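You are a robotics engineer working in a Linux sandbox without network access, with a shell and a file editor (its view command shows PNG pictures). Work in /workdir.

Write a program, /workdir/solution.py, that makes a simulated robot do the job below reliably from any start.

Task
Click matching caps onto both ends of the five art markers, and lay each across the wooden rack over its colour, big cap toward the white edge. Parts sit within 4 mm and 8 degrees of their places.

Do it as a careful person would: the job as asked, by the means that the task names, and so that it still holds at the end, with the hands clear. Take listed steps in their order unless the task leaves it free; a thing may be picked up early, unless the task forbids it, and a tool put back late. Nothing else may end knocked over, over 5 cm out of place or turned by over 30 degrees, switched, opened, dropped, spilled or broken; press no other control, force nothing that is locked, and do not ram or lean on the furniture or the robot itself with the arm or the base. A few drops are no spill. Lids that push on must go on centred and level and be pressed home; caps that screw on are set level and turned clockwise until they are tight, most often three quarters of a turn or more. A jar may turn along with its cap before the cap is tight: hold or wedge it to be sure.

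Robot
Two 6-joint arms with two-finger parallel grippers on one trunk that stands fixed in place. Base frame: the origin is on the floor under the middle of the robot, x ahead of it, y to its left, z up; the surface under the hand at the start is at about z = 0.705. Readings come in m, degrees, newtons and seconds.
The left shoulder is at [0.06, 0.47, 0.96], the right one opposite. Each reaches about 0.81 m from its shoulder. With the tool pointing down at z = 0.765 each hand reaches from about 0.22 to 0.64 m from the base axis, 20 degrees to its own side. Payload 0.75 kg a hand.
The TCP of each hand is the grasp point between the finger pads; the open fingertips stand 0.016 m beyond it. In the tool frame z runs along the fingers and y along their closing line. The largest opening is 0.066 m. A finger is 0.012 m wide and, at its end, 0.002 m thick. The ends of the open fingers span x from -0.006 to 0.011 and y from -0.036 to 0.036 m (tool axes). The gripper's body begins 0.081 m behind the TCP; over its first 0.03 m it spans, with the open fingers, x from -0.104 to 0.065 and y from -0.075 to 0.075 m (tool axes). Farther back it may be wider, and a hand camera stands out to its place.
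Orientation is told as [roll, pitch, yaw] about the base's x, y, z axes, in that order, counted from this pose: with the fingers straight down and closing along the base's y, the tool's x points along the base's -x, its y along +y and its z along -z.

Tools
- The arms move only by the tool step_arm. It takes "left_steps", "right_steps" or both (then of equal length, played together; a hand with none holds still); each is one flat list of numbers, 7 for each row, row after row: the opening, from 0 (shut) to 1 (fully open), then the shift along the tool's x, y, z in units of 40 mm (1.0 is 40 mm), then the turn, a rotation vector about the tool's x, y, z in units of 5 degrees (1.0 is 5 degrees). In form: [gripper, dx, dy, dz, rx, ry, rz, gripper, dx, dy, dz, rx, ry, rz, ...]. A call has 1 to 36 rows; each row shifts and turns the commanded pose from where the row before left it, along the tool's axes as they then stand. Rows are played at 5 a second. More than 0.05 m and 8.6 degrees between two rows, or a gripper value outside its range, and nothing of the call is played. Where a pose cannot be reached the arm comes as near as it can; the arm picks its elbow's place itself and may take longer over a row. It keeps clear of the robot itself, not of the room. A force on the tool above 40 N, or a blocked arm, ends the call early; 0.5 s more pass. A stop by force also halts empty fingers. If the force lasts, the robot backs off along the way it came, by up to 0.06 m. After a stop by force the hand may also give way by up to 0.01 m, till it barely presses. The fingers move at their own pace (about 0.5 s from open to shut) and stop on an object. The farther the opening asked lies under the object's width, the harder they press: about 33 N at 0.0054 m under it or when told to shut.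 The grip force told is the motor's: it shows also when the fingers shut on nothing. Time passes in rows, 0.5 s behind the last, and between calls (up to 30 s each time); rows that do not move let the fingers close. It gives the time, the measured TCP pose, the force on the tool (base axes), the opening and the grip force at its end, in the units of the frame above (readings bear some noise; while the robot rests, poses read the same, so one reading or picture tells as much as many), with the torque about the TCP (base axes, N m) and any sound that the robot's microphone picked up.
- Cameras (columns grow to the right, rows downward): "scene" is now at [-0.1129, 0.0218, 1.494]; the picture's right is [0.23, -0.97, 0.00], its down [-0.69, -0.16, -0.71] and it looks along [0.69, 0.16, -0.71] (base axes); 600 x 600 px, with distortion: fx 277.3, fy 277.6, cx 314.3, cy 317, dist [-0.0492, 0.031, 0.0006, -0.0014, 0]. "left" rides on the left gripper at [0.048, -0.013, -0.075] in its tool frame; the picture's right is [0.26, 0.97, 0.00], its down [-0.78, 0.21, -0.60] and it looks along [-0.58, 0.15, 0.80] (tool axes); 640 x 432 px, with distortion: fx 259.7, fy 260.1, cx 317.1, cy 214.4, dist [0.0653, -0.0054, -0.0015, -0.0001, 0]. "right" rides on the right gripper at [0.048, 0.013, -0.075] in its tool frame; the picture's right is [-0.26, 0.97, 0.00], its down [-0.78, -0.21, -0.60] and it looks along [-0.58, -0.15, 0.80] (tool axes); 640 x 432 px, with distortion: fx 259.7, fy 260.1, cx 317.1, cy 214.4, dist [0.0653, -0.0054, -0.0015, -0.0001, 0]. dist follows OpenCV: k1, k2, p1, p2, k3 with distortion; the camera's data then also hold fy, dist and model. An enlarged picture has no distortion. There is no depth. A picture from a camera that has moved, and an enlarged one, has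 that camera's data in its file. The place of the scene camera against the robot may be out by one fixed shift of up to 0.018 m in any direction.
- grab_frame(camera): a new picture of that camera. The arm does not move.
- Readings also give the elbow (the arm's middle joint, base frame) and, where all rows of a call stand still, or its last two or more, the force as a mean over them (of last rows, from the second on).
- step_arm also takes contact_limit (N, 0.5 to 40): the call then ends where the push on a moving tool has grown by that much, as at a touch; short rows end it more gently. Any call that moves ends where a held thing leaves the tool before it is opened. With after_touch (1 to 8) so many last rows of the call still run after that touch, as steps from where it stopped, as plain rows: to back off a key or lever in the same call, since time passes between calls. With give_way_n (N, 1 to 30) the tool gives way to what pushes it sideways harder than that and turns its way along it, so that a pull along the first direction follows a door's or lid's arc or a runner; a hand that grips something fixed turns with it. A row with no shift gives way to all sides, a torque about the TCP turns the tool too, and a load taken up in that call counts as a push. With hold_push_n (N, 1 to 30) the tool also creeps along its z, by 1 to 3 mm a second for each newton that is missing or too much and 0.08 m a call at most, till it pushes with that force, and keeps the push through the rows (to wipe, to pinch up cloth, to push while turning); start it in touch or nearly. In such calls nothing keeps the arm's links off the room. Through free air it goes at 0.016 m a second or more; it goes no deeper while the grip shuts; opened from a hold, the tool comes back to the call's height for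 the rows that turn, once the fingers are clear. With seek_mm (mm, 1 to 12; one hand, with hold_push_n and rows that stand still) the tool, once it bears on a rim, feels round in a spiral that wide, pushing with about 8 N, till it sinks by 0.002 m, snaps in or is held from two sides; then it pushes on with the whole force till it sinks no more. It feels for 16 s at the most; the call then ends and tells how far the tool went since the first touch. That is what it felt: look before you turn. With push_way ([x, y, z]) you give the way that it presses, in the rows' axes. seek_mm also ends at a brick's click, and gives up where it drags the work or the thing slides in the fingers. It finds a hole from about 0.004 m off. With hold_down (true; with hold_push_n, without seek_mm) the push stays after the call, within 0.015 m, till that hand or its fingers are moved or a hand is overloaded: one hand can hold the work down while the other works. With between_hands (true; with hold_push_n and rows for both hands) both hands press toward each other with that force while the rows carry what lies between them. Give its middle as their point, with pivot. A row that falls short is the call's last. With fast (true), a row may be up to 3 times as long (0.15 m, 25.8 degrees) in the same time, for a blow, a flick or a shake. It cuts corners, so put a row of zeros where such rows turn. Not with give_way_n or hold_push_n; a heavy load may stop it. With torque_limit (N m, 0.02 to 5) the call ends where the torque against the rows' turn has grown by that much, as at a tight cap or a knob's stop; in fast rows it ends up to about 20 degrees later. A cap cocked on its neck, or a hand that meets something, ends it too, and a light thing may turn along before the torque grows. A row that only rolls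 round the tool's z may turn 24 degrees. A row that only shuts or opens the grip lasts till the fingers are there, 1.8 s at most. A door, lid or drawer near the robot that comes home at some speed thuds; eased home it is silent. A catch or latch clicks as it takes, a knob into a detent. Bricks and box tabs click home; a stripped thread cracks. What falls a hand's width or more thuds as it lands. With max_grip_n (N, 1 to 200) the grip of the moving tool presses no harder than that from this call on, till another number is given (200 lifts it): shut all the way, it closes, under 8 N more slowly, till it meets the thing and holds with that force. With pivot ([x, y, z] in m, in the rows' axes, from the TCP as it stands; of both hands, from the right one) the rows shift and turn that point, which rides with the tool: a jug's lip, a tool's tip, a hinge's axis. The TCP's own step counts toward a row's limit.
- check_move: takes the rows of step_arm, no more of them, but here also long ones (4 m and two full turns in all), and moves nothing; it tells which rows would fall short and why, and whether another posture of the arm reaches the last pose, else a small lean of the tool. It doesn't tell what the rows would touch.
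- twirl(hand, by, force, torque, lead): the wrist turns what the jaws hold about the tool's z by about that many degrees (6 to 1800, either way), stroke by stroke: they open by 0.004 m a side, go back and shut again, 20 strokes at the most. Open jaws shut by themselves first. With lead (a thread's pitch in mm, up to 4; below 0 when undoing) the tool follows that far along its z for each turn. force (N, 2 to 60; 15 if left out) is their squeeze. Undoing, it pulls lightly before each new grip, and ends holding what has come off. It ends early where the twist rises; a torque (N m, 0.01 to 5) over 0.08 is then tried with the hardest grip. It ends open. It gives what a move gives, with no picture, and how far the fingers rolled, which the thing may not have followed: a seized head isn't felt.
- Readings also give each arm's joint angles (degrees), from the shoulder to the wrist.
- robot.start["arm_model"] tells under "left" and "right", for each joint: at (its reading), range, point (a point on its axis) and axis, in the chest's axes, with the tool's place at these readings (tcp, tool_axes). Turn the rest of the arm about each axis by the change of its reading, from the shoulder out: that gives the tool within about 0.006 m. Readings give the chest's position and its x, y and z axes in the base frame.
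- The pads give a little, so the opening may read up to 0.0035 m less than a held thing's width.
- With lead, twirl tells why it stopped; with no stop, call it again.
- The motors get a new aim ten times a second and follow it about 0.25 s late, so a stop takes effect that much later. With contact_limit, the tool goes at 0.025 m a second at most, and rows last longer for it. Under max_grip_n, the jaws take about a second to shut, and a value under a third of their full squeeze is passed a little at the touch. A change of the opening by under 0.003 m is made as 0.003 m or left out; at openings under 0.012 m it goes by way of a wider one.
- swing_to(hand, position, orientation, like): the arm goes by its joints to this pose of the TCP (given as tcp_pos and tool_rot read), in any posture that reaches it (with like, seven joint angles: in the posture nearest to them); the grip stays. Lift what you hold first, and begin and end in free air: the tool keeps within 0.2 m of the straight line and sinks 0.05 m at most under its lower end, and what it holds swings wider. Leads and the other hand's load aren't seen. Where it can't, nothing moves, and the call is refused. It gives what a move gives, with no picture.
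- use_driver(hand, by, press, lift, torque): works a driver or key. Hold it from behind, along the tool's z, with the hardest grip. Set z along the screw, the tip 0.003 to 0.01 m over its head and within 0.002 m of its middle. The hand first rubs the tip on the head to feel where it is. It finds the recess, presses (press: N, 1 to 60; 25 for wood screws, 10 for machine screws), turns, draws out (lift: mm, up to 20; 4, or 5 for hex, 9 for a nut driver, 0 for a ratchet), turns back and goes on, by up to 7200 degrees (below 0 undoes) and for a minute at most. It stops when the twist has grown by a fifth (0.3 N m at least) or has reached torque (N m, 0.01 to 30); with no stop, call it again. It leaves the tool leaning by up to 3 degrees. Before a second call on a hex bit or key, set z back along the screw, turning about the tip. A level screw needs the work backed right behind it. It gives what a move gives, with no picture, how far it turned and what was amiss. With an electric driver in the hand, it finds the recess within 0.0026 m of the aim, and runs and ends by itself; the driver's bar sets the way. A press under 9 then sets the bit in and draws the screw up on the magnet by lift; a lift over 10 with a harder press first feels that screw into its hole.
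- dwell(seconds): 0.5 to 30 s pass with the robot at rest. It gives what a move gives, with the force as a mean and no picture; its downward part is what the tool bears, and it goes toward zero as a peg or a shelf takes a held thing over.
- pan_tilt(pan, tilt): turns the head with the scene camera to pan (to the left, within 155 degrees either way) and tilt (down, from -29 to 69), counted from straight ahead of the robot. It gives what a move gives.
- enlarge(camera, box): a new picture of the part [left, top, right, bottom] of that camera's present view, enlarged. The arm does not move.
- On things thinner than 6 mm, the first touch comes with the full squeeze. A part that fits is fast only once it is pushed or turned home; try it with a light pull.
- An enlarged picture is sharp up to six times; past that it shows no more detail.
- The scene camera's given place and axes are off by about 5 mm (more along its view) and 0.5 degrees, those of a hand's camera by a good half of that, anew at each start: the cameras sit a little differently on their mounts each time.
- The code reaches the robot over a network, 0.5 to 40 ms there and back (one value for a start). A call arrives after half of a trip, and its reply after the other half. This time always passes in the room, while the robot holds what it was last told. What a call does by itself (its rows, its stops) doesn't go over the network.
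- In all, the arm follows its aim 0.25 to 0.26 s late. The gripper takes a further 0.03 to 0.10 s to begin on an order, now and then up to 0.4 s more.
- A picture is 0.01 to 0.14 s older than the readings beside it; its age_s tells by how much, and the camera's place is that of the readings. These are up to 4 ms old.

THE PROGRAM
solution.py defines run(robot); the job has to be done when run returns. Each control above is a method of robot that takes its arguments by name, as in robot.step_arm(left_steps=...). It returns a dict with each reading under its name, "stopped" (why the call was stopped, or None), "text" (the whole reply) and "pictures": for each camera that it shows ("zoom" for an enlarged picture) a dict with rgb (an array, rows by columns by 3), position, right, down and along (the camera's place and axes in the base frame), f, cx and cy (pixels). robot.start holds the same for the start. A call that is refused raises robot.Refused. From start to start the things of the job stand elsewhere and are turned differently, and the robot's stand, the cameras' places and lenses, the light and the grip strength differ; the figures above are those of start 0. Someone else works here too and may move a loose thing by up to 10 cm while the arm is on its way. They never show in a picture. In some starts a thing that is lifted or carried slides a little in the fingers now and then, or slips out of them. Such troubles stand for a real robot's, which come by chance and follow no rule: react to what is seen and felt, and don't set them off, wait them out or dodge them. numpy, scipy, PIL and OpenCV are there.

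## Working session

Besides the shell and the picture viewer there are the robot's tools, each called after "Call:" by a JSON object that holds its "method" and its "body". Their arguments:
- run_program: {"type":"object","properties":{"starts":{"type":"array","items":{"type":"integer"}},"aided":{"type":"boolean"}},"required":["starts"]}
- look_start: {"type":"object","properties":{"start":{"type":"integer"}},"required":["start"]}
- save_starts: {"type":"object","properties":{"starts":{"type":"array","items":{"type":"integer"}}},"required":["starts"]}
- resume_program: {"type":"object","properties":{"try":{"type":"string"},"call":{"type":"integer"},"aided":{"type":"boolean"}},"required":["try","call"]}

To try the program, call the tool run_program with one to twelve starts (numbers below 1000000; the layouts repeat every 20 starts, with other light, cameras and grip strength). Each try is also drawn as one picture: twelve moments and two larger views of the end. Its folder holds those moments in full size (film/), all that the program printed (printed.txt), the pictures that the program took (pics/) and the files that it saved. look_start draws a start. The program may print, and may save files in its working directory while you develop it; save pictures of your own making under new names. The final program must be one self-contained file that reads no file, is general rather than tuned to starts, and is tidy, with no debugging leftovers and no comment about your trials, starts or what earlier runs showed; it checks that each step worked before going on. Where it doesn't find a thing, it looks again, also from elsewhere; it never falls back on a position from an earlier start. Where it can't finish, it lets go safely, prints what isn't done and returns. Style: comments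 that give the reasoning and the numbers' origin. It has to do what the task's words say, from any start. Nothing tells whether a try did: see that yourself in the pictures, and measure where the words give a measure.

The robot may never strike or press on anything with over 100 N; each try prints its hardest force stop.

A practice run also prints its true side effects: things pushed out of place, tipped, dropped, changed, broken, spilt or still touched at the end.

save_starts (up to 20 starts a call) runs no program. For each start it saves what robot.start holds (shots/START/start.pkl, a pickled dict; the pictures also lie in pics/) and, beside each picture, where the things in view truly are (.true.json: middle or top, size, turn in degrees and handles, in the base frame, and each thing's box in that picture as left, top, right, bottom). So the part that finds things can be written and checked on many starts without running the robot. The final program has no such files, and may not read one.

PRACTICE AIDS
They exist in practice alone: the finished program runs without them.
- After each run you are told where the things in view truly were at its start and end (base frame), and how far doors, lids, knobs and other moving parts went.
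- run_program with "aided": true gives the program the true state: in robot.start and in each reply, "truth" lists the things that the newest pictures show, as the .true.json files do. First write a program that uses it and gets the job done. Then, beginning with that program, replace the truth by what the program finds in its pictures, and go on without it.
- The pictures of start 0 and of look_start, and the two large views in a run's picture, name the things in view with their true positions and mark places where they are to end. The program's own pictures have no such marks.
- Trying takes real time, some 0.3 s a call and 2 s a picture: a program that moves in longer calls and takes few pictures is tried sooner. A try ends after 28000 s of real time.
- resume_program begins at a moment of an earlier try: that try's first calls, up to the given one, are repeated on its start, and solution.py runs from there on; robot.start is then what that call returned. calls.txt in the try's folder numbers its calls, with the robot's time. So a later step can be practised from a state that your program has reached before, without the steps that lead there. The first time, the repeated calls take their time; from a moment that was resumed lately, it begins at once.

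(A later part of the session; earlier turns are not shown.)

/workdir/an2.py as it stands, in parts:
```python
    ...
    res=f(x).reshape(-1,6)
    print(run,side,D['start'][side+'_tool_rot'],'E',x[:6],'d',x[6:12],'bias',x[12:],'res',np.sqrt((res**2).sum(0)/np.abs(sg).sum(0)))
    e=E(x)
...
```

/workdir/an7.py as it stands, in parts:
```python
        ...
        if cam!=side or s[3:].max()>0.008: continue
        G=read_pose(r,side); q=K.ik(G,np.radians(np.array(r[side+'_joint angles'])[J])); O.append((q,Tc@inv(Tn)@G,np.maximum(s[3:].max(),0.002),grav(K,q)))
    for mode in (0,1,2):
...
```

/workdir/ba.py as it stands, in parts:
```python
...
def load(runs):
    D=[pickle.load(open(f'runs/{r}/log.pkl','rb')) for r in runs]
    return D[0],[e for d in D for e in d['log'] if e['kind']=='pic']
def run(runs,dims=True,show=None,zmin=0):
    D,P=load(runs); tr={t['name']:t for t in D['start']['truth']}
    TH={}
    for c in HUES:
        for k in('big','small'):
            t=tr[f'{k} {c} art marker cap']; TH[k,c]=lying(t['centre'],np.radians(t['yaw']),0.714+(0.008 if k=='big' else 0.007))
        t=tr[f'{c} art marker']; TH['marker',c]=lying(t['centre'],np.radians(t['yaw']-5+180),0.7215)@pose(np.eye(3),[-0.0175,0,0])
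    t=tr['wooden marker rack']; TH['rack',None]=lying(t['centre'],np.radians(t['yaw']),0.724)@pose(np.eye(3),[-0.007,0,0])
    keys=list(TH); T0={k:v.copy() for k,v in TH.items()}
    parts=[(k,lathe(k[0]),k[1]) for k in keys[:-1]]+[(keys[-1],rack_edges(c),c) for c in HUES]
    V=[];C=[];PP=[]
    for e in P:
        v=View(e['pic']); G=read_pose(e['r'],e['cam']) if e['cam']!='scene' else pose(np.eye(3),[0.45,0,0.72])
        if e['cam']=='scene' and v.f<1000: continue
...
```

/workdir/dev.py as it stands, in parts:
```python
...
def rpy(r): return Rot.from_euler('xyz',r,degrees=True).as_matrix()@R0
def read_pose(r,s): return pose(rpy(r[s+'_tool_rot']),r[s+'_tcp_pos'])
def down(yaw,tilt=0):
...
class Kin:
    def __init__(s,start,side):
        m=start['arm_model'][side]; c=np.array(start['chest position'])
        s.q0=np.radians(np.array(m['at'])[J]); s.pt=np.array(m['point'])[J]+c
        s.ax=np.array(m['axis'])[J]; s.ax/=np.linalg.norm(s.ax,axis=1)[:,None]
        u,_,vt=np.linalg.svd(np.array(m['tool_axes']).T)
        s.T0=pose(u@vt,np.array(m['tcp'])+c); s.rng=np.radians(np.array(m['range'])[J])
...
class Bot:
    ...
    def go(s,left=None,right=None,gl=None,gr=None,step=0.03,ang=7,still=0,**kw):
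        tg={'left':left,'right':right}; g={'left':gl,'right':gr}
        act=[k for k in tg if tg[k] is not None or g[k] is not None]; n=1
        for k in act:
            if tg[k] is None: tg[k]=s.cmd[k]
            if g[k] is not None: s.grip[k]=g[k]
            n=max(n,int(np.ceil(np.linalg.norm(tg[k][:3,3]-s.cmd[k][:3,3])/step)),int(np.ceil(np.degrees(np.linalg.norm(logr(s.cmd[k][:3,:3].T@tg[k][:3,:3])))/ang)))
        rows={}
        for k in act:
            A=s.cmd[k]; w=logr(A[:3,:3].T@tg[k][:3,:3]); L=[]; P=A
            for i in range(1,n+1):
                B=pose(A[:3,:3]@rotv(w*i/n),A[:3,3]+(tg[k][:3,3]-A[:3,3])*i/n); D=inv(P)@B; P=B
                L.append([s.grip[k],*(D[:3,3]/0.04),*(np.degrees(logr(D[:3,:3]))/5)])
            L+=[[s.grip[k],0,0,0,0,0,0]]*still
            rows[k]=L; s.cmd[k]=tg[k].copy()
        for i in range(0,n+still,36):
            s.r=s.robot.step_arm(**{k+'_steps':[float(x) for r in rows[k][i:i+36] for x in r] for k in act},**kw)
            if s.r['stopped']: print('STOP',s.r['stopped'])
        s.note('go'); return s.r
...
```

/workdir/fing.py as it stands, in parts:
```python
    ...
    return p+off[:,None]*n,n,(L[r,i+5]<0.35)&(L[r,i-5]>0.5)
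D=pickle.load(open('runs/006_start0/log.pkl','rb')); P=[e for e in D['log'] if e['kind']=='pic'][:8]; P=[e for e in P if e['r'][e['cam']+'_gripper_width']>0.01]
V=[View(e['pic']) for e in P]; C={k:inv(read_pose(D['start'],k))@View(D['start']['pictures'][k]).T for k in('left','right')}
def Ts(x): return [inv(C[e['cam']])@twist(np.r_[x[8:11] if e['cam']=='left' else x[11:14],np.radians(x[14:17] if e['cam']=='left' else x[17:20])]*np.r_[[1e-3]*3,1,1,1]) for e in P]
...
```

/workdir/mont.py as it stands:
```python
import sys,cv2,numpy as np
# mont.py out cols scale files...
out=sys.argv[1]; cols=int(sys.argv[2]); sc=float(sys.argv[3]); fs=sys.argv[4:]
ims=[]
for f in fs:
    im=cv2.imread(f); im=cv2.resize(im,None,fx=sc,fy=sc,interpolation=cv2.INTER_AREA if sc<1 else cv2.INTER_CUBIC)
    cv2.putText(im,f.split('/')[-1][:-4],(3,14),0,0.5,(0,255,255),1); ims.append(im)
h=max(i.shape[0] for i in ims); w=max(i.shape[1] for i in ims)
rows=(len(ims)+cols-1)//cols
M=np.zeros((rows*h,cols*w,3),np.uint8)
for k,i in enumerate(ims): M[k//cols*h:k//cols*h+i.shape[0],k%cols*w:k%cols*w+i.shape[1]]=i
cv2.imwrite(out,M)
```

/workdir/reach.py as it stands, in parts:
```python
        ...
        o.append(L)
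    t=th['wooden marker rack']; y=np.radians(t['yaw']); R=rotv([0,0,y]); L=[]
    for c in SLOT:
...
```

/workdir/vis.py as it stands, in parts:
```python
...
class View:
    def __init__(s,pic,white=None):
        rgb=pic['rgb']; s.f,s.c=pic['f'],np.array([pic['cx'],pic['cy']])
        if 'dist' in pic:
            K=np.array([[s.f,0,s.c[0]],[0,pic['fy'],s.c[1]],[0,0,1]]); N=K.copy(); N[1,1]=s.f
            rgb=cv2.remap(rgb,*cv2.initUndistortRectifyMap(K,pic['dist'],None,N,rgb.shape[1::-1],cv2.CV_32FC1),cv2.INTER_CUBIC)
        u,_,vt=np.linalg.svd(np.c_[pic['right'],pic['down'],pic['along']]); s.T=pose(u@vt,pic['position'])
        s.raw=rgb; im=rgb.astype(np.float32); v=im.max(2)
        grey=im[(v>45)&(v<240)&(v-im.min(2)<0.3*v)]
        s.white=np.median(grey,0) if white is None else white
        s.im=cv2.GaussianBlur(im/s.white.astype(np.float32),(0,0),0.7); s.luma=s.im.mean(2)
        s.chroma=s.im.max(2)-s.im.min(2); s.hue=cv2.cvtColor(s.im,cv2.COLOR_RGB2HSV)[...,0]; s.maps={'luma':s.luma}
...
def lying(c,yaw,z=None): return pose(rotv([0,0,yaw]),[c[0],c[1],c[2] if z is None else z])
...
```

```bash
mkdir -p /workdir/old; cd /workdir; mv an*.py old/; cat > sol.py <<'E'
import cv2
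import numpy as np
from scipy.ndimage import gaussian_filter1d
from scipy.spatial.transform import Rotation

MM, DEG = 1e-3, np.pi / 180
UP = np.array([0.0, 0.0, 1.0])
SIDES = ('left', 'right')
HUE = {'red': 2, 'yellow': 45, 'green': 138, 'blue': 222, 'purple': 274}
MAT = 0.714
RADIUS = {'marker': 7.5, 'big': 7.93, 'small': 6.7}
HALF = {'marker': 45.5, 'big': 17.7, 'small': 14.5}
END = {'big': 1, 'small': -1}
BARREL = [(-45.5, 7.5, -43.1, 7.5, 'w'), (-43.1, 7.4, -31.4, 7.4, 'c'), (-31.4, 7.5, 31.4, 7.5, 'w'),
          (31.4, 7.4, 43.1, 7.4, 'c'), (43.1, 7.5, 45.5, 7.5, 'w')]
BARE = {'big': [(45.5, 6, 58.5, 6, 'g'), (58.5, 6, 66.5, 3.9, 'g'), (66.5, 2.8, 71, 2.8, 'c'), (71, 2.8, 75.5, 1.2, 'c')],
        'small': [(-70.3, 1, -64.5, 1.3, 'c'), (-64.5, 1.9, -55.5, 5, 'g'), (-55.5, 5, -45.5, 5, 'g')]}
SLOT = {'red': 64, 'yellow': 32, 'green': 0, 'blue': -32, 'purple': -64}
PATCH_X, PATCH_Y, RAIL_X, TOOTH_Z, NOTCH_Z, NOTCH_Y = 22, 12, 24.5, 13, 2.5, 10.5
PAD_X, TIP_Z, FULL_OPEN = 2.5, 16, 66
PAINT = {'c': 0, 'w': 1, 'g': 2, 'k': 3}


def trace(*a, **k):
    pass


# ---------------------------------------------------------------- geometry

def rot(v):
    return cv2.Rodrigues(np.asarray(v, float))[0]


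def rotvec(R):
    return Rotation.from_matrix(R).as_rotvec()


def pose(R=np.eye(3), p=(0, 0, 0)):
    T = np.eye(4)
    T[:3, :3], T[:3, 3] = R, p
    return T


def shift(x=0.0, y=0.0, z=0.0):
    return pose(p=(x, y, z))


def turn(x=0.0, y=0.0, z=0.0):
    return pose(rot([x, y, z]))


def inv(T):
    return pose(T[:3, :3].T, -T[:3, :3].T @ T[:3, 3])


def twist(x):
    return pose(rot(x[3:6]), x[:3])


def between(A, B):
    D = inv(A) @ B
    return np.r_[D[:3, 3], rotvec(D[:3, :3])]


def apply(T, X):
    return X @ T[:3, :3].T + T[:3, 3]


def norm(v):
    return np.linalg.norm(v, axis=-1)


def unit(v):
    return v / (norm(v)[..., None] + 1e-12)


def square(M):
    u, _, vt = np.linalg.svd(M)
    return u @ vt


def jacobian(f, x):
    y = f(x)
    return np.array([(f(x + 1e-6 * e) - y) / 1e-6 for e in np.eye(len(x))]).T


# ---------------------------------------------------------------- pictures

class View:
    def __init__(self, picture):
        rgb, self.f = picture['rgb'], picture['f']
        self.centre = np.array([picture['cx'], picture['cy']])
        if 'dist' in picture:
            lens = np.array([[self.f, 0, self.centre[0]], [0, picture['fy'], self.centre[1]], [0, 0, 1]])
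            ideal = lens.copy()
            ideal[1, 1] = self.f
            maps = cv2.initUndistortRectifyMap(lens, np.array(picture['dist']), None, ideal, rgb.shape[1::-1], cv2.CV_32FC1)
            rgb = cv2.remap(rgb, *maps, cv2.INTER_CUBIC)
        self.raw = rgb
        self.pose = pose(square(np.c_[picture['right'], picture['down'], picture['along']]), picture['position'])
        self.size = np.array(rgb.shape[1::-1])
        image = rgb.astype(np.float32)
        top = image.max(2)
        grey = image[(top > 45) & (top < 240) & (top - image.min(2) < 0.3 * top)]
        image = cv2.GaussianBlur(image / np.median(grey, 0), (0, 0), 0.7)
        self.luma = image.mean(2)
        self.chroma = image.max(2) - image.min(2)
        self.hue = cv2.cvtColor(image, cv2.COLOR_RGB2HSV)[..., 0]
        self.maps = {}

    def colour(self, name):
        if name not in self.maps:
            off = np.abs((self.hue - HUE[name] + 180) % 360 - 180)
            limit = 19 if name in ('red', 'yellow') else 30
            self.maps[name] = self.chroma * np.clip((limit - off) / 8, 0, 1)
        return self.maps[name]

    def pixel(self, X):
        return X[..., :2] / X[..., 2:] * self.f + self.centre

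    def inside(self, uv, margin=3):
        return ((uv > margin) & (uv < self.size - 1 - margin)).all(-1)


def sample(image, uv):
    uv = uv.astype(np.float32)
    return cv2.remap(image, uv[..., 0], uv[..., 1], cv2.INTER_LINEAR, borderMode=cv2.BORDER_REPLICATE)


def edge_rows(points, tangent, inward, paint):
    return np.c_[points * MM, np.broadcast_to(tangent, points.shape), np.broadcast_to(inward, points.shape),
                 np.full(len(points), PAINT[paint])]


def line(a, b, inward, paint, step):
    a, b = np.array(a, float), np.array(b, float)
    at = np.linspace(0, 1, int(norm(b - a) / step) + 2)[1:-1, None]
    return edge_rows(a + (b - a) * at, unit(b - a), inward, paint)


def lathe_edges(profile, eye, step=1.5):
    eye = eye / MM
    facing, rows = np.arctan2(eye[2], eye[1]), [np.zeros((0, 10))]
    for i, (x0, r0, x1, r1, paint) in enumerate(profile):
        slope = (r1 - r0) / (x1 - x0)
        cos = (r0 + slope * (eye[0] - x0)) / np.hypot(eye[1], eye[2])
        if abs(cos) > 0.95:
            continue
        half = np.arccos(cos)
        for a in (facing + half, facing - half):
            out = np.array([0, np.cos(a), np.sin(a)])
            rows.append(line([x0, 0, 0] + r0 * out, [x1, 0, 0] + r1 * out, -out, paint, step * (2 if paint == 'w' else 1)))
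        if paint != 'c' or r0 < 5:
            continue
        for x, r, inward, last in ((x0, r0, 1, i == 0), (x1, r1, -1, i == len(profile) - 1)):
            if last and (eye[0] - x) * inward < 0:
                a = facing + np.arange(half + 0.2, 2 * np.pi - half - 0.19, step / r)
            else:
                a = facing + np.arange(0.25 - half, half - 0.24, step / r)
            rows.append(edge_rows(np.c_[x + 0 * a, r * np.cos(a), r * np.sin(a)], np.c_[0 * a, -np.sin(a), np.cos(a)],
                                  [inward, 0, 0], 'c'))
    return np.vstack(rows)


def patch_edges(colour, eye):
    eye, y, rows = eye / MM, SLOT[colour], []
    for s in (1, -1):
        rim = np.vstack([line([-PATCH_X, y + s * PATCH_Y, 0], [PATCH_X, y + s * PATCH_Y, 0], [0, -s, 0], 'c', 2),
                         line([s * PATCH_X, y - PATCH_Y, 0], [s * PATCH_X, y + PATCH_Y, 0], [-s, 0, 0], 'c', 2)])
        x = rim[:, 0] / MM
        rows.append(rim[np.abs(x + (eye[0] - x) * TOOTH_Z / eye[2]) < RAIL_X - 1])
        near = np.sign(eye[0]) * RAIL_X
        notch = line([near, y, NOTCH_Z], [near, y + s * NOTCH_Y, TOOTH_Z], [0, -s, 1], 'c', 2)
        P = notch[:, :3] / MM
        behind = eye + (P - eye) * eye[2] / (eye[2] - P[:, 2:])
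        rows.append(notch[(np.abs(behind[:, 0]) < PATCH_X - 1.5) & (np.abs(behind[:, 1] - y) < PATCH_Y - 1.5)])
    return np.vstack(rows)


def finger_edges(width):
    rows = []
    for s in (1, -1):
        def at(x, y, z):
            return [x, s * (width / 2 + y), z]
        rows += [line(at(7.45, 0, 16), at(-2.45, 0, 16), [0, s, 0], 'k', 1.2),
                 line(at(-2.45, 0, 16), at(-9.1, 1.8, -4), [0, s, 0], 'k', 1.5),
                 line(at(7.45, 1.95, 16), at(11.7, 10.4, -4), [-1, -s / 2, 0], 'k', 1.5)]
    return np.vstack(rows)


def find_edges(view, T, rows, colour, reach):
    X = apply(T, rows[:, :3])
    keep = X[:, 2] > 0.02
    keep[keep] = view.inside(view.pixel(X[keep]))
    rows, X = rows[keep], X[keep]
    p = view.pixel(X)
    if not len(rows):
        return X, p, p, np.zeros(0), 0
    t, inward = (unit(view.pixel(X + rows[:, i:i + 3] @ T[:3, :3].T * 1e-4) - p) for i in (3, 6))
    n = np.c_[-t[:, 1], t[:, 0]]
    n *= np.sign(np.sum(n * inward, 1))[:, None]
    d = np.arange(-reach - 4, reach + 4.01, 0.5)
    uv = p[:, None] + d[:, None] * n[:, None]
    luma, tint = (sum(sample(image, uv + k * t[:, None]) for k in (-1, 0, 1)) / 3
                  for image in (view.luma, view.colour(colour) if colour else view.chroma))
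    paint = rows[:, 9].astype(int)
    level = np.choose(paint[:, None], [tint, luma, -luma, -luma])
    slope = gaussian_filter1d(level, 1.5, axis=1, order=1)
    peak = (slope >= np.roll(slope, 1, 1)) & (slope > np.roll(slope, -1, 1)) & (np.abs(d) <= reach)
    i = np.clip(np.argmax(slope * peak * np.exp(-0.5 * (d / reach) ** 2), 1), 7, len(d) - 8)

    def at(values, k):
        return values[np.arange(len(i)), i + k]
    a, b, c = at(slope, -1), at(slope, 0), at(slope, 1)
    found = p + (d[i] + 0.25 * (a - c) / np.minimum(a - 2 * b + c, -1e-6))[:, None] * n
    lit = np.minimum(at(luma, -7), at(luma, 7)) > 0.28
    plain = lit & (np.maximum(at(tint, -5), at(tint, 5)) < 0.3)
    keep = at(peak, 0) & (at(level, 5) - at(level, -5) > 0.15) & view.inside(found)
    keep &= np.choose(paint, [lit & (at(tint, -6) < 0.5 * at(tint, 6)), plain, plain, at(luma, 5) < 0.35])
    return rows[keep, :3], found[keep], n[keep], np.array([1, 0.6, 0.3, 1])[paint[keep]], len(rows)


class Fit:
    """shapes: (view, edges(eye), colour); place(x): each shape's pose in its camera."""

    def __init__(self, shapes, place, prior, reaches, x=None):
        prior = np.asarray(prior, float)
        stiff = np.diag(prior ** -2) if prior.ndim == 1 else np.linalg.inv(prior)
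        x = np.zeros(len(prior)) if x is None else np.array(x, float)
        for reach in reaches:
            found = [find_edges(view, T, edges(inv(T)[:3, 3]), colour, reach)
                     for (view, edges, colour), T in zip(shapes, place(x))]

            def misses(x):
                return np.concatenate([np.sum((shape[0].pixel(apply(T, f[0])) - f[1]) * f[2], 1)
                                       for shape, T, f in zip(shapes, place(x), found)])
            trust, miss, J = np.concatenate([f[3] for f in found]), misses(x), jacobian(misses, x)
            step = np.zeros(len(x))
            for scale in np.geomspace(max(reach / 2, 1), max(reach / 8, 0.6), 6):
                w = trust / (1 + ((miss + J @ step) / scale) ** 2) ** 2 / (1.2 * scale) ** 2
                H = J.T @ (J * w[:, None]) + stiff
                step = -np.linalg.solve(H, J.T @ (w * miss) + stiff @ x)
            x = x + step
        close = np.split(np.abs(misses(x)) < max(1.0, reach / 3), np.cumsum([len(f[0]) for f in found])[:-1])
        self.x, self.cov = x, np.linalg.inv(H)
        self.hits, self.tried = np.array([c.sum() for c in close]), np.array([f[4] for f in found])
        trace('fit', shapes, place(x), found, self)


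class Thing:
    def __init__(self, kind, colour, at):
        self.kind, self.colour, self.pose = kind, colour, at
        self.capped = set()

    def __str__(self):
        return {'rack': 'rack', 'marker': f'{self.colour} marker'}.get(self.kind, f'{self.kind} {self.colour} cap')

    def profile(self):
        if self.kind != 'marker':
            return [(-HALF[self.kind], RADIUS[self.kind], HALF[self.kind], RADIUS[self.kind], 'c')]
        ends = dict(BARE)
        for kind in self.capped:
            x = END[kind] * (HALF['marker'] + HALF[kind])
            ends[kind] = [(x - HALF[kind], RADIUS[kind], x + HALF[kind], RADIUS[kind], 'c')]
        return ends['small'] + BARREL + ends['big']

    def shapes(self, view):
        if self.kind == 'rack':
            return [(view, lambda eye, c=c: patch_edges(c, eye), c) for c in SLOT]
        return [(view, lambda eye: lathe_edges(self.profile(), eye), self.colour)]


# ---------------------------------------------------------------- arms

class Arm:
    JOINTS = [0, 1, 3, 4, 5, 6]
    FRICTION = np.array([0.15, 1.1, 0.45, 0.15, 0.25, 0.2]) * DEG
    LOCAL = np.r_[[1.5 * MM] * 3, [0.4 * DEG] * 3]

    def __init__(self, side, start):
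        model, chest = start['arm_model'][side], np.array(start['chest position'])
        self.side = side
        self.zero = np.array(model['at'])[self.JOINTS] * DEG
        self.range = np.array(model['range'])[self.JOINTS] * DEG
        self.points = np.array(model['point'])[self.JOINTS] + chest
        self.axes = unit(np.array(model['axis'])[self.JOINTS])
        self.tool = pose(square(np.array(model['tool_axes']).T), np.array(model['tcp']) + chest)
        self.wrist = apply(inv(self.tool), self.points[4])
        self.upper, self.fore = norm(self.points[2] - self.points[1]), norm(self.points[4] - self.points[2])
        self.read(start)
        self.aim, self.opening = self.q.copy(), FULL_OPEN
        self.sag = np.array([0, -0.5, 0, 0, 0, 0]) * DEG
        self.eye = inv(self.tcp) @ View(start['pictures'][side]).pose
        self.error = np.zeros(21)
        self.cov = np.diag(np.r_[[2 * DEG] * 6, [3 * MM] * 3, [0.5 * DEG] * 3, [8 * MM] * 3, self.LOCAL] ** 2)
        self.seen_at = self.q.copy()

    def read(self, reply):
        R = Rotation.from_euler('xyz', reply[self.side + '_tool_rot'], degrees=True).as_matrix() @ np.diag([-1, 1, -1])
        self.tcp = pose(R, reply[self.side + '_tcp_pos'])
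        self.q = self.polish(self.tcp, np.array(reply[self.side + '_joint angles'])[self.JOINTS] * DEG)
        self.width = reply[self.side + '_gripper_width'] / MM

    def chain(self, q):
        T, axes, points = np.eye(4), [], []
        for axis, point, angle in zip(self.axes, self.points, q - self.zero):
            axes.append(T[:3, :3] @ axis)
            points.append(apply(T, point))
            R = rot(axis * angle)
            T = T @ pose(R, point - R @ point)
        T, axes = T @ self.tool, np.array(axes)
        return T, np.vstack([np.cross(axes, T[:3, 3] - np.array(points)).T, axes.T])

    def polish(self, T, q):
        for _ in range(4):
            now, J = self.chain(q)
            miss = np.r_[T[:3, 3] - now[:3, 3], rotvec(T[:3, :3] @ now[:3, :3].T)]
            q = q + np.linalg.solve(J.T @ J + 1e-6 * np.eye(6), J.T @ miss)
        return q

    def model(self, q, error):
        return shift(*error[12:15]) @ self.chain(q + error[:6])[0] @ twist(error[6:12] + error[15:])

    def nearness(self, q):
        return np.exp(-np.sum(((q - self.seen_at) / (np.array([20, 20, 20, 60, 60, 90]) * DEG)) ** 2))

    def hand(self, q=None):
        q = self.q if q is None else q
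        return self.model(q, np.r_[self.error[:15], self.error[15:] * self.nearness(q)])

    def solve(self, H, exact=True):
        """Joint angles that put the hand at H, or None."""
        T = shift(*-self.error[12:15]) @ H @ inv(twist(self.error[6:12]))
        w = apply(T, self.wrist) - self.points[1]
        d, a, b = norm(w), self.upper, self.fore
        if not 0.1 < d < a + b - 2 * MM:
            return None

        def angles(upper, fore):
            return np.array([np.arctan2(fore[1], fore[0]) * self.axes[0, 2], upper, 0])
        slope = np.arctan2(np.hypot(*w[:2]), w[2])
        upper = slope - np.arccos((a * a + d * d - b * b) / (2 * a * d))
        fore = slope + np.arccos((b * b + d * d - a * a) / (2 * b * d))
        shoulder = upper - 11.3 * DEG
        q = np.array([np.arctan2(w[1], w[0]) * np.sign(self.axes[0, 2]), shoulder, fore - shoulder, 0, 0, 0])
        straight, J = self.chain(q)
        roll, pitch, spin = J[3:, 3:].T
        B = np.c_[roll, pitch, np.cross(roll, pitch)]
        q[3:] = Rotation.from_matrix(B.T @ T[:3, :3] @ straight[:3, :3].T @ B).as_euler('XYX') * [1, 1, np.sign(roll @ spin)]
        if exact:
            q = self.polish(T, q)
            T = T @ inv(twist(self.error[15:] * self.nearness(q - self.error[:6])))
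            q = self.polish(T, q)
        return q - self.error[:6]

    def doubt(self):
        """Covariance of the hand's true pose about the modelled one."""
        keep = np.r_[np.ones(15), np.full(6, self.nearness(self.q))]
        self.error = self.error * keep
        self.cov = self.cov * np.outer(keep, keep) + np.diag(np.r_[np.zeros(15), (1.05 - keep[15:] ** 2) * self.LOCAL ** 2])
        self.seen_at = self.q.copy()
        H = self.hand()
        J = jacobian(lambda e: between(H, self.model(self.q, e)), self.error)
        return J, J @ self.cov @ J.T

    def learn(self, J, before, offset, after):
        seen = self.hand() @ twist(offset)
        gain = self.cov @ J.T @ np.linalg.inv(before)
        self.cov = self.cov - gain @ (before - after) @ gain.T
        for _ in range(3):
            self.error = self.error + gain @ between(self.hand(), seen)


class Job:
    def __init__(self, robot):
        self.robot, self.reply = robot, robot.start
        self.left, self.right = self.arms = [Arm(side, robot.start) for side in SIDES]
        self.lying = []

    # ------------------------------------------------------------ moving

    def call(self, control, **arguments):
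        self.reply = getattr(self.robot, control)(**arguments)
        for arm in self.arms:
            arm.read(self.reply)
        trace('call', self, control)
        return self.reply

    def drive(self, aims, speed=25 * MM, rest=0, **options):
        """aims: {arm: joint angles to command}."""
        count = 1
        for arm, aim in aims.items():
            way = norm(arm.chain(aim)[0][:3, 3] - arm.chain(arm.aim)[0][:3, 3])
            count = max(count, int(max(way / speed, np.abs(aim - arm.aim).sum() / (8 * DEG))) + 1)
        rows = {}
        for arm, aim in aims.items():
            share = np.r_[np.linspace(0, 1, count + 1), np.ones(rest)]
            path = [arm.chain(arm.aim + (aim - arm.aim) * s)[0] for s in share]
            for T, s in zip(path[1:-1], share[1:]):
                T[:3, 3] = path[0][:3, 3] * (1 - s) + path[-1][:3, 3] * s
            rows[arm] = np.array([np.r_[arm.opening / FULL_OPEN, between(A, B) / np.repeat([40 * MM, 5 * DEG], 3)]
                                  for A, B in zip(path, path[1:])])
            arm.aim = aim.copy()
        for i in range(0, count + rest, 36):
            reply = self.call('step_arm', **{arm.side + '_steps': r[i:i + 36].ravel().tolist() for arm, r in rows.items()}, **options)
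            if reply['stopped']:
                print('STOP', reply['stopped'])
        return reply

    def go(self, goals, **options):
        """goals: {arm: joint angles to arrive at}."""
        before = {arm: arm.q for arm in goals}
        self.drive({arm: q + arm.sag + arm.FRICTION * np.clip((q - arm.q) / (0.1 * DEG), -1, 1) for arm, q in goals.items()}, **options)
        for arm in goals:
            moved = arm.q - before[arm]
            arm.sag += 0.3 * (np.abs(moved) > 0.3 * DEG) * (arm.aim - arm.q - arm.FRICTION * np.sign(moved) - arm.sag)

    def move(self, arm, H, **options):
        self.go({arm: arm.solve(H)}, **options)

    def settle(self, arm, H, tolerance=(1, 1, 1), tries=10):
        weight = np.r_[1 / (0.3 * MM * np.array(tolerance)), [1 / (0.7 * DEG)] * 3]
        for k in range(tries):
            now = arm.hand()
            miss = between(now, H)
            if norm(miss[:3] / MM / tolerance) < 1 and norm(miss[3:]) < 1 * DEG:
                break
            step = arm.solve(H) - arm.q
            if norm(miss[:3]) < 5 * MM and abs(step[1]) < 0.35 * DEG:
                J = jacobian(lambda q: between(now, arm.hand(q)), arm.q) * weight[:, None]
                step = np.linalg.solve(J.T @ J + np.diag((np.array([2, 0.02, 1, 2, 2, 2]) * DEG) ** -2), J.T @ (miss * weight))
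            self.go({arm: arm.q + step}, speed=8 * MM, rest=1)
        trace('settle', arm, k, between(arm.hand(), H))

    def grip(self, arm, opening, **options):
        arm.opening = opening
        self.drive({arm: arm.q + arm.sag}, rest=2, **options)

    # ------------------------------------------------------------ looking

    def snap(self, camera, box=None):
        if box is None:
            reply = self.robot.grab_frame(camera=camera)
        else:
            reply = self.robot.enlarge(camera=camera, box=[int(b) for b in box])
        picture, = reply['pictures'].values()
        trace('picture', self, camera, picture, reply)
        return View(picture)

    def find_fingers(self, arm):
        view = self.snap(arm.side)
        fit = Fit([(view, lambda eye: finger_edges(arm.width), None)], lambda x: [inv(arm.eye) @ twist(x)],
                  [4 * MM] * 3 + [0.15 * DEG] * 3, [16, 8, 4, 2])
        arm.eye = inv(twist(fit.x)) @ arm.eye
        return view

    def look(self, arm, view=None):
        view = view or self.snap(arm.side)
        J, doubt = arm.doubt()
        H = arm.hand()
        near = [t for t in self.lying if apply(inv(H @ arm.eye), t.pose[:3, 3])[2] > 0.03]
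        shapes, owner = zip(*[(shape, i) for i, t in enumerate(near) for shape in t.shapes(view)])

        def poses(x):
            return [t.pose @ twist([dx, dy, 0, 0, 0, yaw]) for t, (dx, dy, yaw) in zip(near, x[6:].reshape(-1, 3))]

        def place(x):
            camera, where = inv(H @ twist(x) @ arm.eye), poses(x)
            return [camera @ where[i] for i in owner]
        loose = np.diag(np.r_[np.zeros(6), np.tile([1 * MM, 1 * MM, 1.5 * DEG], len(near))] ** 2)
        loose[:6, :6] = doubt
        x = np.zeros(len(loose))
        x[:6] = Fit(shapes, lambda y: place(np.r_[y, x[6:]]), doubt, [30, 20, 12] if arm.cov[0, 0] > (1.9 * DEG) ** 2 else [12]).x
        fit = Fit(shapes, place, loose, [8, 5, 3], x)
        arm.learn(J, doubt, fit.x[:6], fit.cov[:6, :6])
        trace('look', arm, fit)
        return dict(zip(near, poses(fit.x)))

    # ------------------------------------------------------------ handling

    def grasp(self, thing, way, tilt, roll=0.0, along=0.0):
        """Hand pose in the thing's frame."""
        depth = (RADIUS[thing.kind] - 1.2 - 5 * abs(np.sin(tilt))) / np.cos(tilt)
        return (shift(along * MM) @ turn(z=(way > 0) * np.pi) @ turn(y=np.pi) @ turn(x=roll) @ turn(y=tilt)
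                @ shift(-PAD_X * MM, 0, (depth - TIP_Z) * MM))

    def pick(self, arm, thing, G):
        arm.opening = 32
        self.move(arm, shift(z=0.09) @ thing.pose @ G)
        self.move(arm, shift(z=0.035) @ thing.pose @ G, rest=1)
        H = self.look(arm)[thing] @ G
        self.move(arm, shift(z=8 * MM) @ H, speed=10 * MM)
        self.settle(arm, H, (1.5, 2, 0.8))
        self.grip(arm, 0)
        arm.holds = inv(arm.hand()) @ H @ inv(G)
        self.lying.remove(thing)
        self.move(arm, shift(z=0.07) @ H, speed=15 * MM)
E
cat > dbg.py <<'E'
import sol, pickle, cv2, numpy as np, os, time
from sol import *
np.set_printoptions(precision=2,suppress=True,linewidth=250)
class Dbg:
    def __init__(s,draw=True):
        s.out=open('out.txt','w'); s.log=[]; s.n=0; s.npic=0; s.draw=draw; os.makedirs('fits',exist_ok=True); sol.trace=s
    def p(s,*a): print(f'[{s.n}]',*a,file=s.out,flush=True)
    def __call__(s,kind,*a):
        if kind=='call':
            j,c=a; s.n+=1; r=j.reply
            s.log.append(dict(n=s.n,kind='call',r={k:v for k,v in r.items() if k not in('pictures',)},aim={x.side:x.aim.copy() for x in j.arms},q={x.side:x.q.copy() for x in j.arms}))
            if r['stopped']: s.p('STOPPED',r['stopped'])
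            for k in r:
                if 'sound' in k or 'heard' in k: s.p('SOUND',k,r[k])
        elif kind=='picture':
            j,cam,pic,r=a; s.n+=1
            s.log.append(dict(n=s.n,kind='pic',cam=cam,pic={k:v for k,v in pic.items() if k!='rgb'},truth=r.get('truth'),hand={x.side:x.hand() for x in j.arms},eye={x.side:x.eye for x in j.arms},holds={x.side:getattr(x,'holds',None) for x in j.arms}))
        elif kind=='settle': s.p('settle',a[0].side,a[1],a[2][:3]/MM,a[2][3:]/DEG)
        elif kind=='look':
            arm,f=a; s.p('look',arm.side,f.x[:3]/MM,f.x[3:6]/DEG,'sd',np.sqrt(np.diag(f.cov))[:3]/MM,'hits',f.hits.sum(),f.tried.sum())
        elif kind=='fit':
            if s.draw: draw(f'fits/{s.n:03d}',*a)
        else: s.p(kind,*a)
    def save(s,job): pickle.dump(dict(log=s.log,arms=job.arms,lying=job.lying),open('log.pkl','wb'))
def draw(name,shapes,Ts,found,fit=None,sc=1.5):
    views=list({id(x[0]):x[0] for x in shapes}.values())
    for k,v in enumerate(views):
        im=cv2.resize(v.raw[...,::-1],None,fx=sc,fy=sc,interpolation=cv2.INTER_CUBIC).copy()
        for (vv,ed,col),T,f in zip(shapes,Ts,found):
            if vv is not v: continue
            X=apply(T,ed(inv(T)[:3,3])[:,:3])
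            for p in v.pixel(X[X[:,2]>0.02]):
                if np.abs(p).max()<5000: cv2.circle(im,tuple(np.round((p+.5)*sc-.5).astype(int)),1,(255,255,0),-1)
            for p in f[1]: cv2.circle(im,tuple(np.round((p+.5)*sc-.5).astype(int)),1,(0,0,255) if col!='red' else (0,255,255),-1)
        cv2.imwrite(name+('' if k==0 else f'_{k}')+'.jpg',im,[1,90])
def true_things(truth):
    tr={t['name']:t for t in truth}; out=[]
    def ly(t,yaw,z): return pose(rot([0,0,yaw*DEG]),[*t['centre'][:2],z])
    for c in HUE:
        t=tr.get(f'{c} art marker')
        if t: out.append(Thing('marker',c,ly(t,t['yaw']-5+180,.7215)@shift(-0.0175)))
        for k in('big','small'):
            t=tr.get(f'{k} {c} art marker cap')
            if t: out.append(Thing(k,c,ly(t,t['yaw']+(180 if k=='small' else 0),MAT+(.008 if k=='big' else .007))))
    t=tr['wooden marker rack']; out.append(Thing('rack',None,ly(t,t['yaw'],.724)@shift(-.007)))
    return out
E
cat > t1.py <<'E'
from dbg import *
S=pickle.load(open('shots/0/start.pkl','rb'))
class R: start=S
j=Job(R)
for a in j.arms:
    print(a.q/DEG,a.solve(a.tcp,False)/DEG,a.solve(a.tcp)/DEG,a.wrist)
    for k in range(3):
        q=a.q+np.random.normal(0,.3,6); print(q/DEG,(a.solve(a.hand(q),False)-q)/DEG)
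m=Thing('marker','red',np.eye(4)); print(j.grasp(m,1,0.2), j.grasp(m,-1,0))
for psi in (-40,-30,-20,0,20,30,40):
  for rl,rr in((45,45),(55,55)):
    C=pose(rot([0,0,psi*DEG]),[0.42,0,0.79]); o=[]
    for way in(-1,1):
        o.append(j.left.solve(C@shift(-.045)@turn(x=-rl*DEG)@j.grasp(m,way,0)))
    o.append(j.right.solve(C@shift(.012)@turn(x=rr*DEG)@j.grasp(m,-1,0)))
    print(psi,rl,*[None if q is None else np.round(q/DEG) for q in o])
E
python3 t1.py
```

```text
[51.65 16.34 81.7   0.11 82.69 51.48] [51.65 16.26 81.77  0.12 82.7  51.48] [51.65 16.34 81.7   0.11 82.69 51.48] [-0.  -0.  -0.2]
[ 67.79  26.28  53.87 -10.    74.45  60.59] [ 0.   -0.08  0.07  0.    0.01 -0.  ]
[64.89 41.82 72.48 26.04 61.28 85.59] [-0.   -0.08  0.06 -0.    0.01  0.01]
[70.2  21.68 64.87  0.47 91.94 49.17] [ 0.   -0.08  0.07  0.    0.01  0.  ]
[28.77 17.98 87.07 -0.14 75.53 28.66] [28.77 17.91 87.13 -0.14 75.54 28.65] [28.77 17.98 87.07 -0.14 75.53 28.66] [-0.  -0.  -0.2]
[ 52.93  20.47  96.18 -13.42 126.48  15.16] [-0.   -0.07  0.06 -0.01  0.01 -0.01]
[-0.57 32.69 75.19 18.46 74.89 35.77] [-0.01 -0.07  0.06 -0.    0.01 -0.01]
[ 16.96  12.86  94.   -12.68  55.92  29.25] [-0.   -0.07  0.06  0.    0.01 -0.01]
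[[ 0.98 -0.    0.2  -0.  ]
 [-0.   -1.   -0.    0.  ]
 [ 0.2   0.   -0.98  0.01]
 [ 0.    0.    0.    1.  ]] [[-1.    0.    0.    0.  ]
 [ 0.    1.    0.    0.  ]
 [-0.    0.   -1.    0.01]
 [ 0.    0.    0.    1.  ]]
-40 45 [ 38.  54.  67.  49.  70. -24.] [ 38.  53.  69.  49.  70. 155.] [  51.   39.   97. -141.    2. -128.]
-40 55 [ 35.  57.  65.  58.  75. -30.] [ 35.  56.  67.  58.  75. 149.] [  52.   40.  103. -176.   18.  -93.]
-30 45 [ 39.  49.  76.  54.  60. -22.] [ 39.  48.  78.  54.  59. 158.] [48. 40. 96. 89.  8. -8.]
-30 55 [ 36.  52.  77.  64.  65. -31.] [ 36.  51.  78.  65.  64. 148.] [ 48.  41. 101. 148.  19. -67.]
-20 45 [ 40.  45.  84.  59.  50. -20.] [ 41.  45.  85.  60.  50. 160.] [45. 41. 93. 78. 18. -5.]
-20 55 [ 38.  48.  86.  73.  55. -32.] [ 38.  47.  87.  73.  54. 147.] [ 44.  42.  98. 119.  24. -47.]
0 45 [ 45.  40.  94.  74.  31. -16.] [ 46.  40.  96.  75.  31. 163.] [41. 46. 82. 63. 37. -7.]
0 55 [ 43.  42.  98.  97.  37. -40.] [ 44.  42.  99.  98.  37. 139.] [ 39.  48.  86.  84.  40. -29.]
20 45 [ 52.  39.  98.  92.  13. -16.] [ 53.  38.  99.  94.  12. 163.] [ 38.  55.  64.  53.  57. -10.]
20 55 [ 51.  40. 104. 137.  23. -60.] [ 52.  40. 104. 139.  23. 118.] [ 36.  57.  67.  66.  60. -22.]
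30 45 [ 56.  39.  98. 116.   4. -30.] [ 56.  39.  98. 122.   3. 145.] [ 38.  61.  52.  49.  69. -12.]
30 55 [ 55.  40. 103. 168.  19. -81.] [ 56.  40. 104. 170.  19.  97.] [ 36.  63.  53.  60.  71. -19.]
40 45 [  59.   40.   95.  -91.    6. -173.] [ 59.  40.  95. -89.   7.   6.] [ 38.  69.  35.  46.  82. -11.]
40 55 [  59.   41.  101. -155.   18. -108.] [  60.   41.  101. -153.   19.   70.] [ 36.  73.  32.  55.  85. -15.]
```

```bash
cd /workdir; cat > solution.py <<'E'
import sys; sys.path.insert(0,'/workdir')
from dbg import *
def run(robot):
    d=Dbg(); j=Job(robot); L,R=j.arms
    j.lying=true_things(robot.start['truth']); T={(t.kind,t.colour):t for t in j.lying}
    m,c=T['marker','purple'],T['big','red']; m=T['marker','red']
    down=lambda x,y,z:pose(np.diag([-1.,1,-1]),[x,y,z])
    try:
        j.go({L:L.solve(down(.42,.24,.88)),R:R.solve(down(.40,-.14,.86))},rest=1)
        for a in j.arms: j.look(a,j.find_fingers(a))
        j.pick(L,m,j.grasp(m,1,0)); j.snap('left'); d.p(j.reply['text'])
        j.pick(R,c,j.grasp(c,1,0,along=3)); j.snap('right'); d.p(j.reply['text'])
        j.go({a:a.solve(shift(z=.04)@a.hand()) for a in j.arms})
        C=shift(.42,0,.79)
        HL=C@shift(-.0755)@turn(x=-48*DEG)@inv(L.holds); HR=C@shift(.0177+.01)@turn(x=45*DEG)@turn(z=np.pi)@inv(R.holds)
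        j.go({L:L.solve(shift(0,.05,.06)@HL),R:R.solve(shift(0.02,-.05,.06)@HR)})
        j.go({L:L.solve(HL),R:R.solve(HR)},speed=.012)
        j.settle(L,HL); j.settle(R,HR); d.p(j.reply['text'])
        j.snap('right'); j.snap('left'); j.snap('right',[160,0,480,216]); j.call('pan_tilt',pan=0,tilt=53); j.snap('scene'); j.snap('scene',[264,267,364,367])
    finally: d.save(j)
E
```

```text
(no output)
```

Call:
{"method": "run_program", "body": {"starts": [0], "aided": true}}

```text
start 0: the program ran to its end; ended at 47 s after 40 calls; force stops 0; side effects: art red is still touched; art red/cap is still touched; picture: runs/009_start0/film.png
truly, at the start (base frame, m): wooden marker rack middle [0.455, 0.094, 0.726], turned 7.0 degrees; red art marker middle [0.472, 0.295, 0.721], turned 92.0 degrees; yellow art marker middle [0.381, 0.29, 0.721], turned 101.0 degrees; green art marker middle [0.32, 0.275, 0.721], turned 93.0 degrees; blue art marker middle [0.529, 0.28, 0.721], turned 99.0 degrees; purple art marker middle [0.427, 0.27, 0.721], turned 97.0 degrees; big red art marker cap middle [0.42, -0.083, 0.722], turned 101.0 degrees; small red art marker cap middle [0.36, -0.191, 0.721], turned 105.0 degrees; big yellow art marker cap middle [0.314, -0.088, 0.722], turned 90.0 degrees; small yellow art marker cap middle [0.518, -0.195, 0.721], turned 82.0 degrees; big green art marker cap middle [0.523, -0.088, 0.722], turned 105.0 degrees; small green art marker cap middle [0.417, -0.2, 0.721], turned 86.0 degrees; big blue art marker cap middle [0.372, -0.102, 0.722], turned 111.0 degrees; small blue art marker cap middle [0.463, -0.185, 0.721], turned 100.0 degrees; big purple art marker cap middle [0.465, -0.098, 0.722], turned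 86.0 degrees; small purple art marker cap middle [0.316, -0.197, 0.721], turned 90.0 degrees
truly, at the end (base frame, m): wooden marker rack middle [0.455, 0.094, 0.726], turned 7.0 degrees; red art marker middle [0.361, -0.001, 0.79], turned -91.0 degrees; yellow art marker middle [0.381, 0.29, 0.721], turned 100.0 degrees; green art marker middle [0.32, 0.275, 0.721], turned 92.0 degrees; blue art marker middle [0.529, 0.28, 0.721], turned 98.0 degrees; purple art marker middle [0.427, 0.27, 0.721], turned 96.0 degrees; big red art marker cap middle [0.452, 0.001, 0.793], turned 88.0 degrees; small red art marker cap middle [0.36, -0.191, 0.721], turned 105.0 degrees; big yellow art marker cap middle [0.314, -0.088, 0.722], turned 89.0 degrees; small yellow art marker cap middle [0.518, -0.195, 0.721], turned 82.0 degrees; big green art marker cap middle [0.523, -0.088, 0.722], turned 103.0 degrees; small green art marker cap middle [0.417, -0.2, 0.721], turned 86.0 degrees; big blue art marker cap middle [0.372, -0.102, 0.722], turned 109.0 degrees; small blue art marker cap middle [0.463, -0.185, 0.721], turned 100.0 degrees; big purple art marker cap middle [0.465, -0.098, 0.722], turned 85.0 degrees; small purple art marker cap middle [0.316, -0.197, 0.721], turned 90.0 degrees
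```

```bash
cd /workdir/runs/009_start0; cat out.txt; ls pics fits; python3 ../../mont.py ../../m.png 3 0.9 $(ls pics/*.png | tail -9)
```

```text
[2] look left [ 3.95 -0.31 -4.6 ] [ 4.12  1.3  -2.65] sd [0.98 0.49 0.3 ] hits 797 1102
[3] look right [ 0.14 -1.09 -1.35] [ 1.09  1.15 -1.64] sd [1.09 0.72 0.55] hits 600 693
[6] look left [-0.49 -1.02  3.27] [-0.42 -0.14  0.08] sd [0.68 0.54 0.22] hits 385 681
[8] settle left 1 [-0.75 -0.03 -0.25] [ 0.06 -0.15  0.09]
[11] clock: 13.8
left_tcp_pos: [0.4743, 0.3142, 0.7997]
left_tool_rot: [0.1, -2.9, 83.9]
left_contact_force: [-1.8, 0.9, -7.7]
left_ft_torque: [-0.19, -0.23, -0.02]
left_gripper_width: 0.0134
left_grip_force: 32.9
left_joint angles: [21.9, 31.8, 0.0, 96.1, -3.4, 53.0, 107.8]
left_elbow: [0.254, 0.392, 1.1831]
right_tcp_pos: [0.401, -0.1392, 0.8624]
right_tool_rot: [0.1, -0.2, 0.0]
right_contact_force: [-5.7, -7.1, 2.4]
right_ft_torque: [-0.13, 0.24, -0.02]
right_gripper_width: 0.066
right_grip_force: 0.0
right_joint angles: [44.1, 30.2, 0.0, 84.8, -0.1, 64.8, 44.1]
right_elbow: [0.205, -0.3292, 1.189]
left joints allow a turn about the tool's z of: [280.0, -60.0]
chest position: [-0.0001, 0.0002, 0.9601]
chest axes: [[1.0, 0.0, 0.0], [0.0, 1.0, 0.0], [0.0, 0.0, 1.0]]
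head pan, tilt: [13.1, 44.9]
[14] look right [0.09 0.99 1.73] [-0.18  0.2  -0.14] sd [0.49 0.52 0.31] hits 288 695
[16] settle right 1 [-0.23 -1.41 -0.45] [0.15 0.05 0.12]
[19] clock: 24.1
left_tcp_pos: [0.4766, 0.314, 0.8034]
left_tool_rot: [-0.4, -2.9, 83.9]
left_contact_force: [3.3, -2.0, -6.5]
left_ft_torque: [-0.13, -0.13, 0.01]
left_gripper_width: 0.0134
left_grip_force: 33.0
left_joint angles: [21.8, 31.5, 0.0, 95.8, -3.5, 53.2, 107.8]
left_elbow: [0.2529, 0.393, 1.1851]
right_tcp_pos: [0.4146, -0.0864, 0.7939]
right_tool_rot: [-0.2, -0.6, -85.3]
right_contact_force: [0.1, -0.7, -8.4]
right_ft_torque: [0.23, -0.26, 0.04]
right_gripper_width: 0.0156
right_grip_force: 32.9
right_joint angles: [47.3, 45.5, 0.0, 71.0, -0.3, 64.0, 132.8]
right_elbow: [0.233, -0.2819, 1.128]
right joints allow a turn about the tool's z of: [40.0, -300.0]
chest position: [-0.0001, 0.0002, 0.9601]
chest axes: [[1.0, 0.0, 0.0], [0.0, 1.0, 0.0], [0.0, 0.0, 1.0]]
head pan, tilt: [13.1, 44.9]
[25] settle left 3 [ 0.03 -0.01 -0.19] [0.35 0.86 0.28]
[34] settle right 9 [0.4  0.65 0.19] [-0.23  0.49 -0.16]
[34] clock: 45.8
left_tcp_pos: [0.3316, 0.0031, 0.788]
left_tool_rot: [46.4, 0.5, 176.0]
left_contact_force: [-0.5, 2.2, 1.9]
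left_ft_torque: [-0.05, 0.11, -0.17]
left_gripper_width: 0.0134
left_grip_force: 33.0
left_joint angles: [49.0, 39.0, 0.0, 101.2, 84.8, 30.6, 151.1]
left_elbow: [0.2141, 0.2932, 1.1561]
right_tcp_pos: [0.4505, -0.0066, 0.7979]
right_tool_rot: [45.4, -0.5, -2.8]
right_contact_force: [-2.6, -2.4, -1.7]
right_ft_torque: [0.06, -0.16, -0.16]
right_gripper_width: 0.0155
right_grip_force: 33.1
right_joint angles: [40.1, 47.3, 0.0, 80.0, 63.0, 35.6, -5.4]
right_elbow: [0.2601, -0.3022, 1.1201]
right joints allow a turn about the tool's z of: [180.0, -170.0]
chest position: [-0.0001, 0.0002, 0.9601]
chest axes: [[1.0, 0.0, 0.0], [0.0, 1.0, 0.0], [0.0, 0.0, 1.0]]
head pan, tilt: [13.1, 44.9]
fits:
002.jpg
003.jpg
006.jpg
014.jpg

pics:
000_left.json
000_left.png
000_right.json
000_right.png
000_scene.json
000_scene.png
002_left.json
002_left.png
003_right.json
003_right.png
007_left.json
007_left.png
013_left.json
013_left.png
016_right.json
016_right.png
022_right.json
022_right.png
041_right.json
041_right.png
042_left.json
042_left.png
043_zoom.json
043_zoom.png
045_scene.json
045_scene.png
046_zoom.json
046_zoom.png
```

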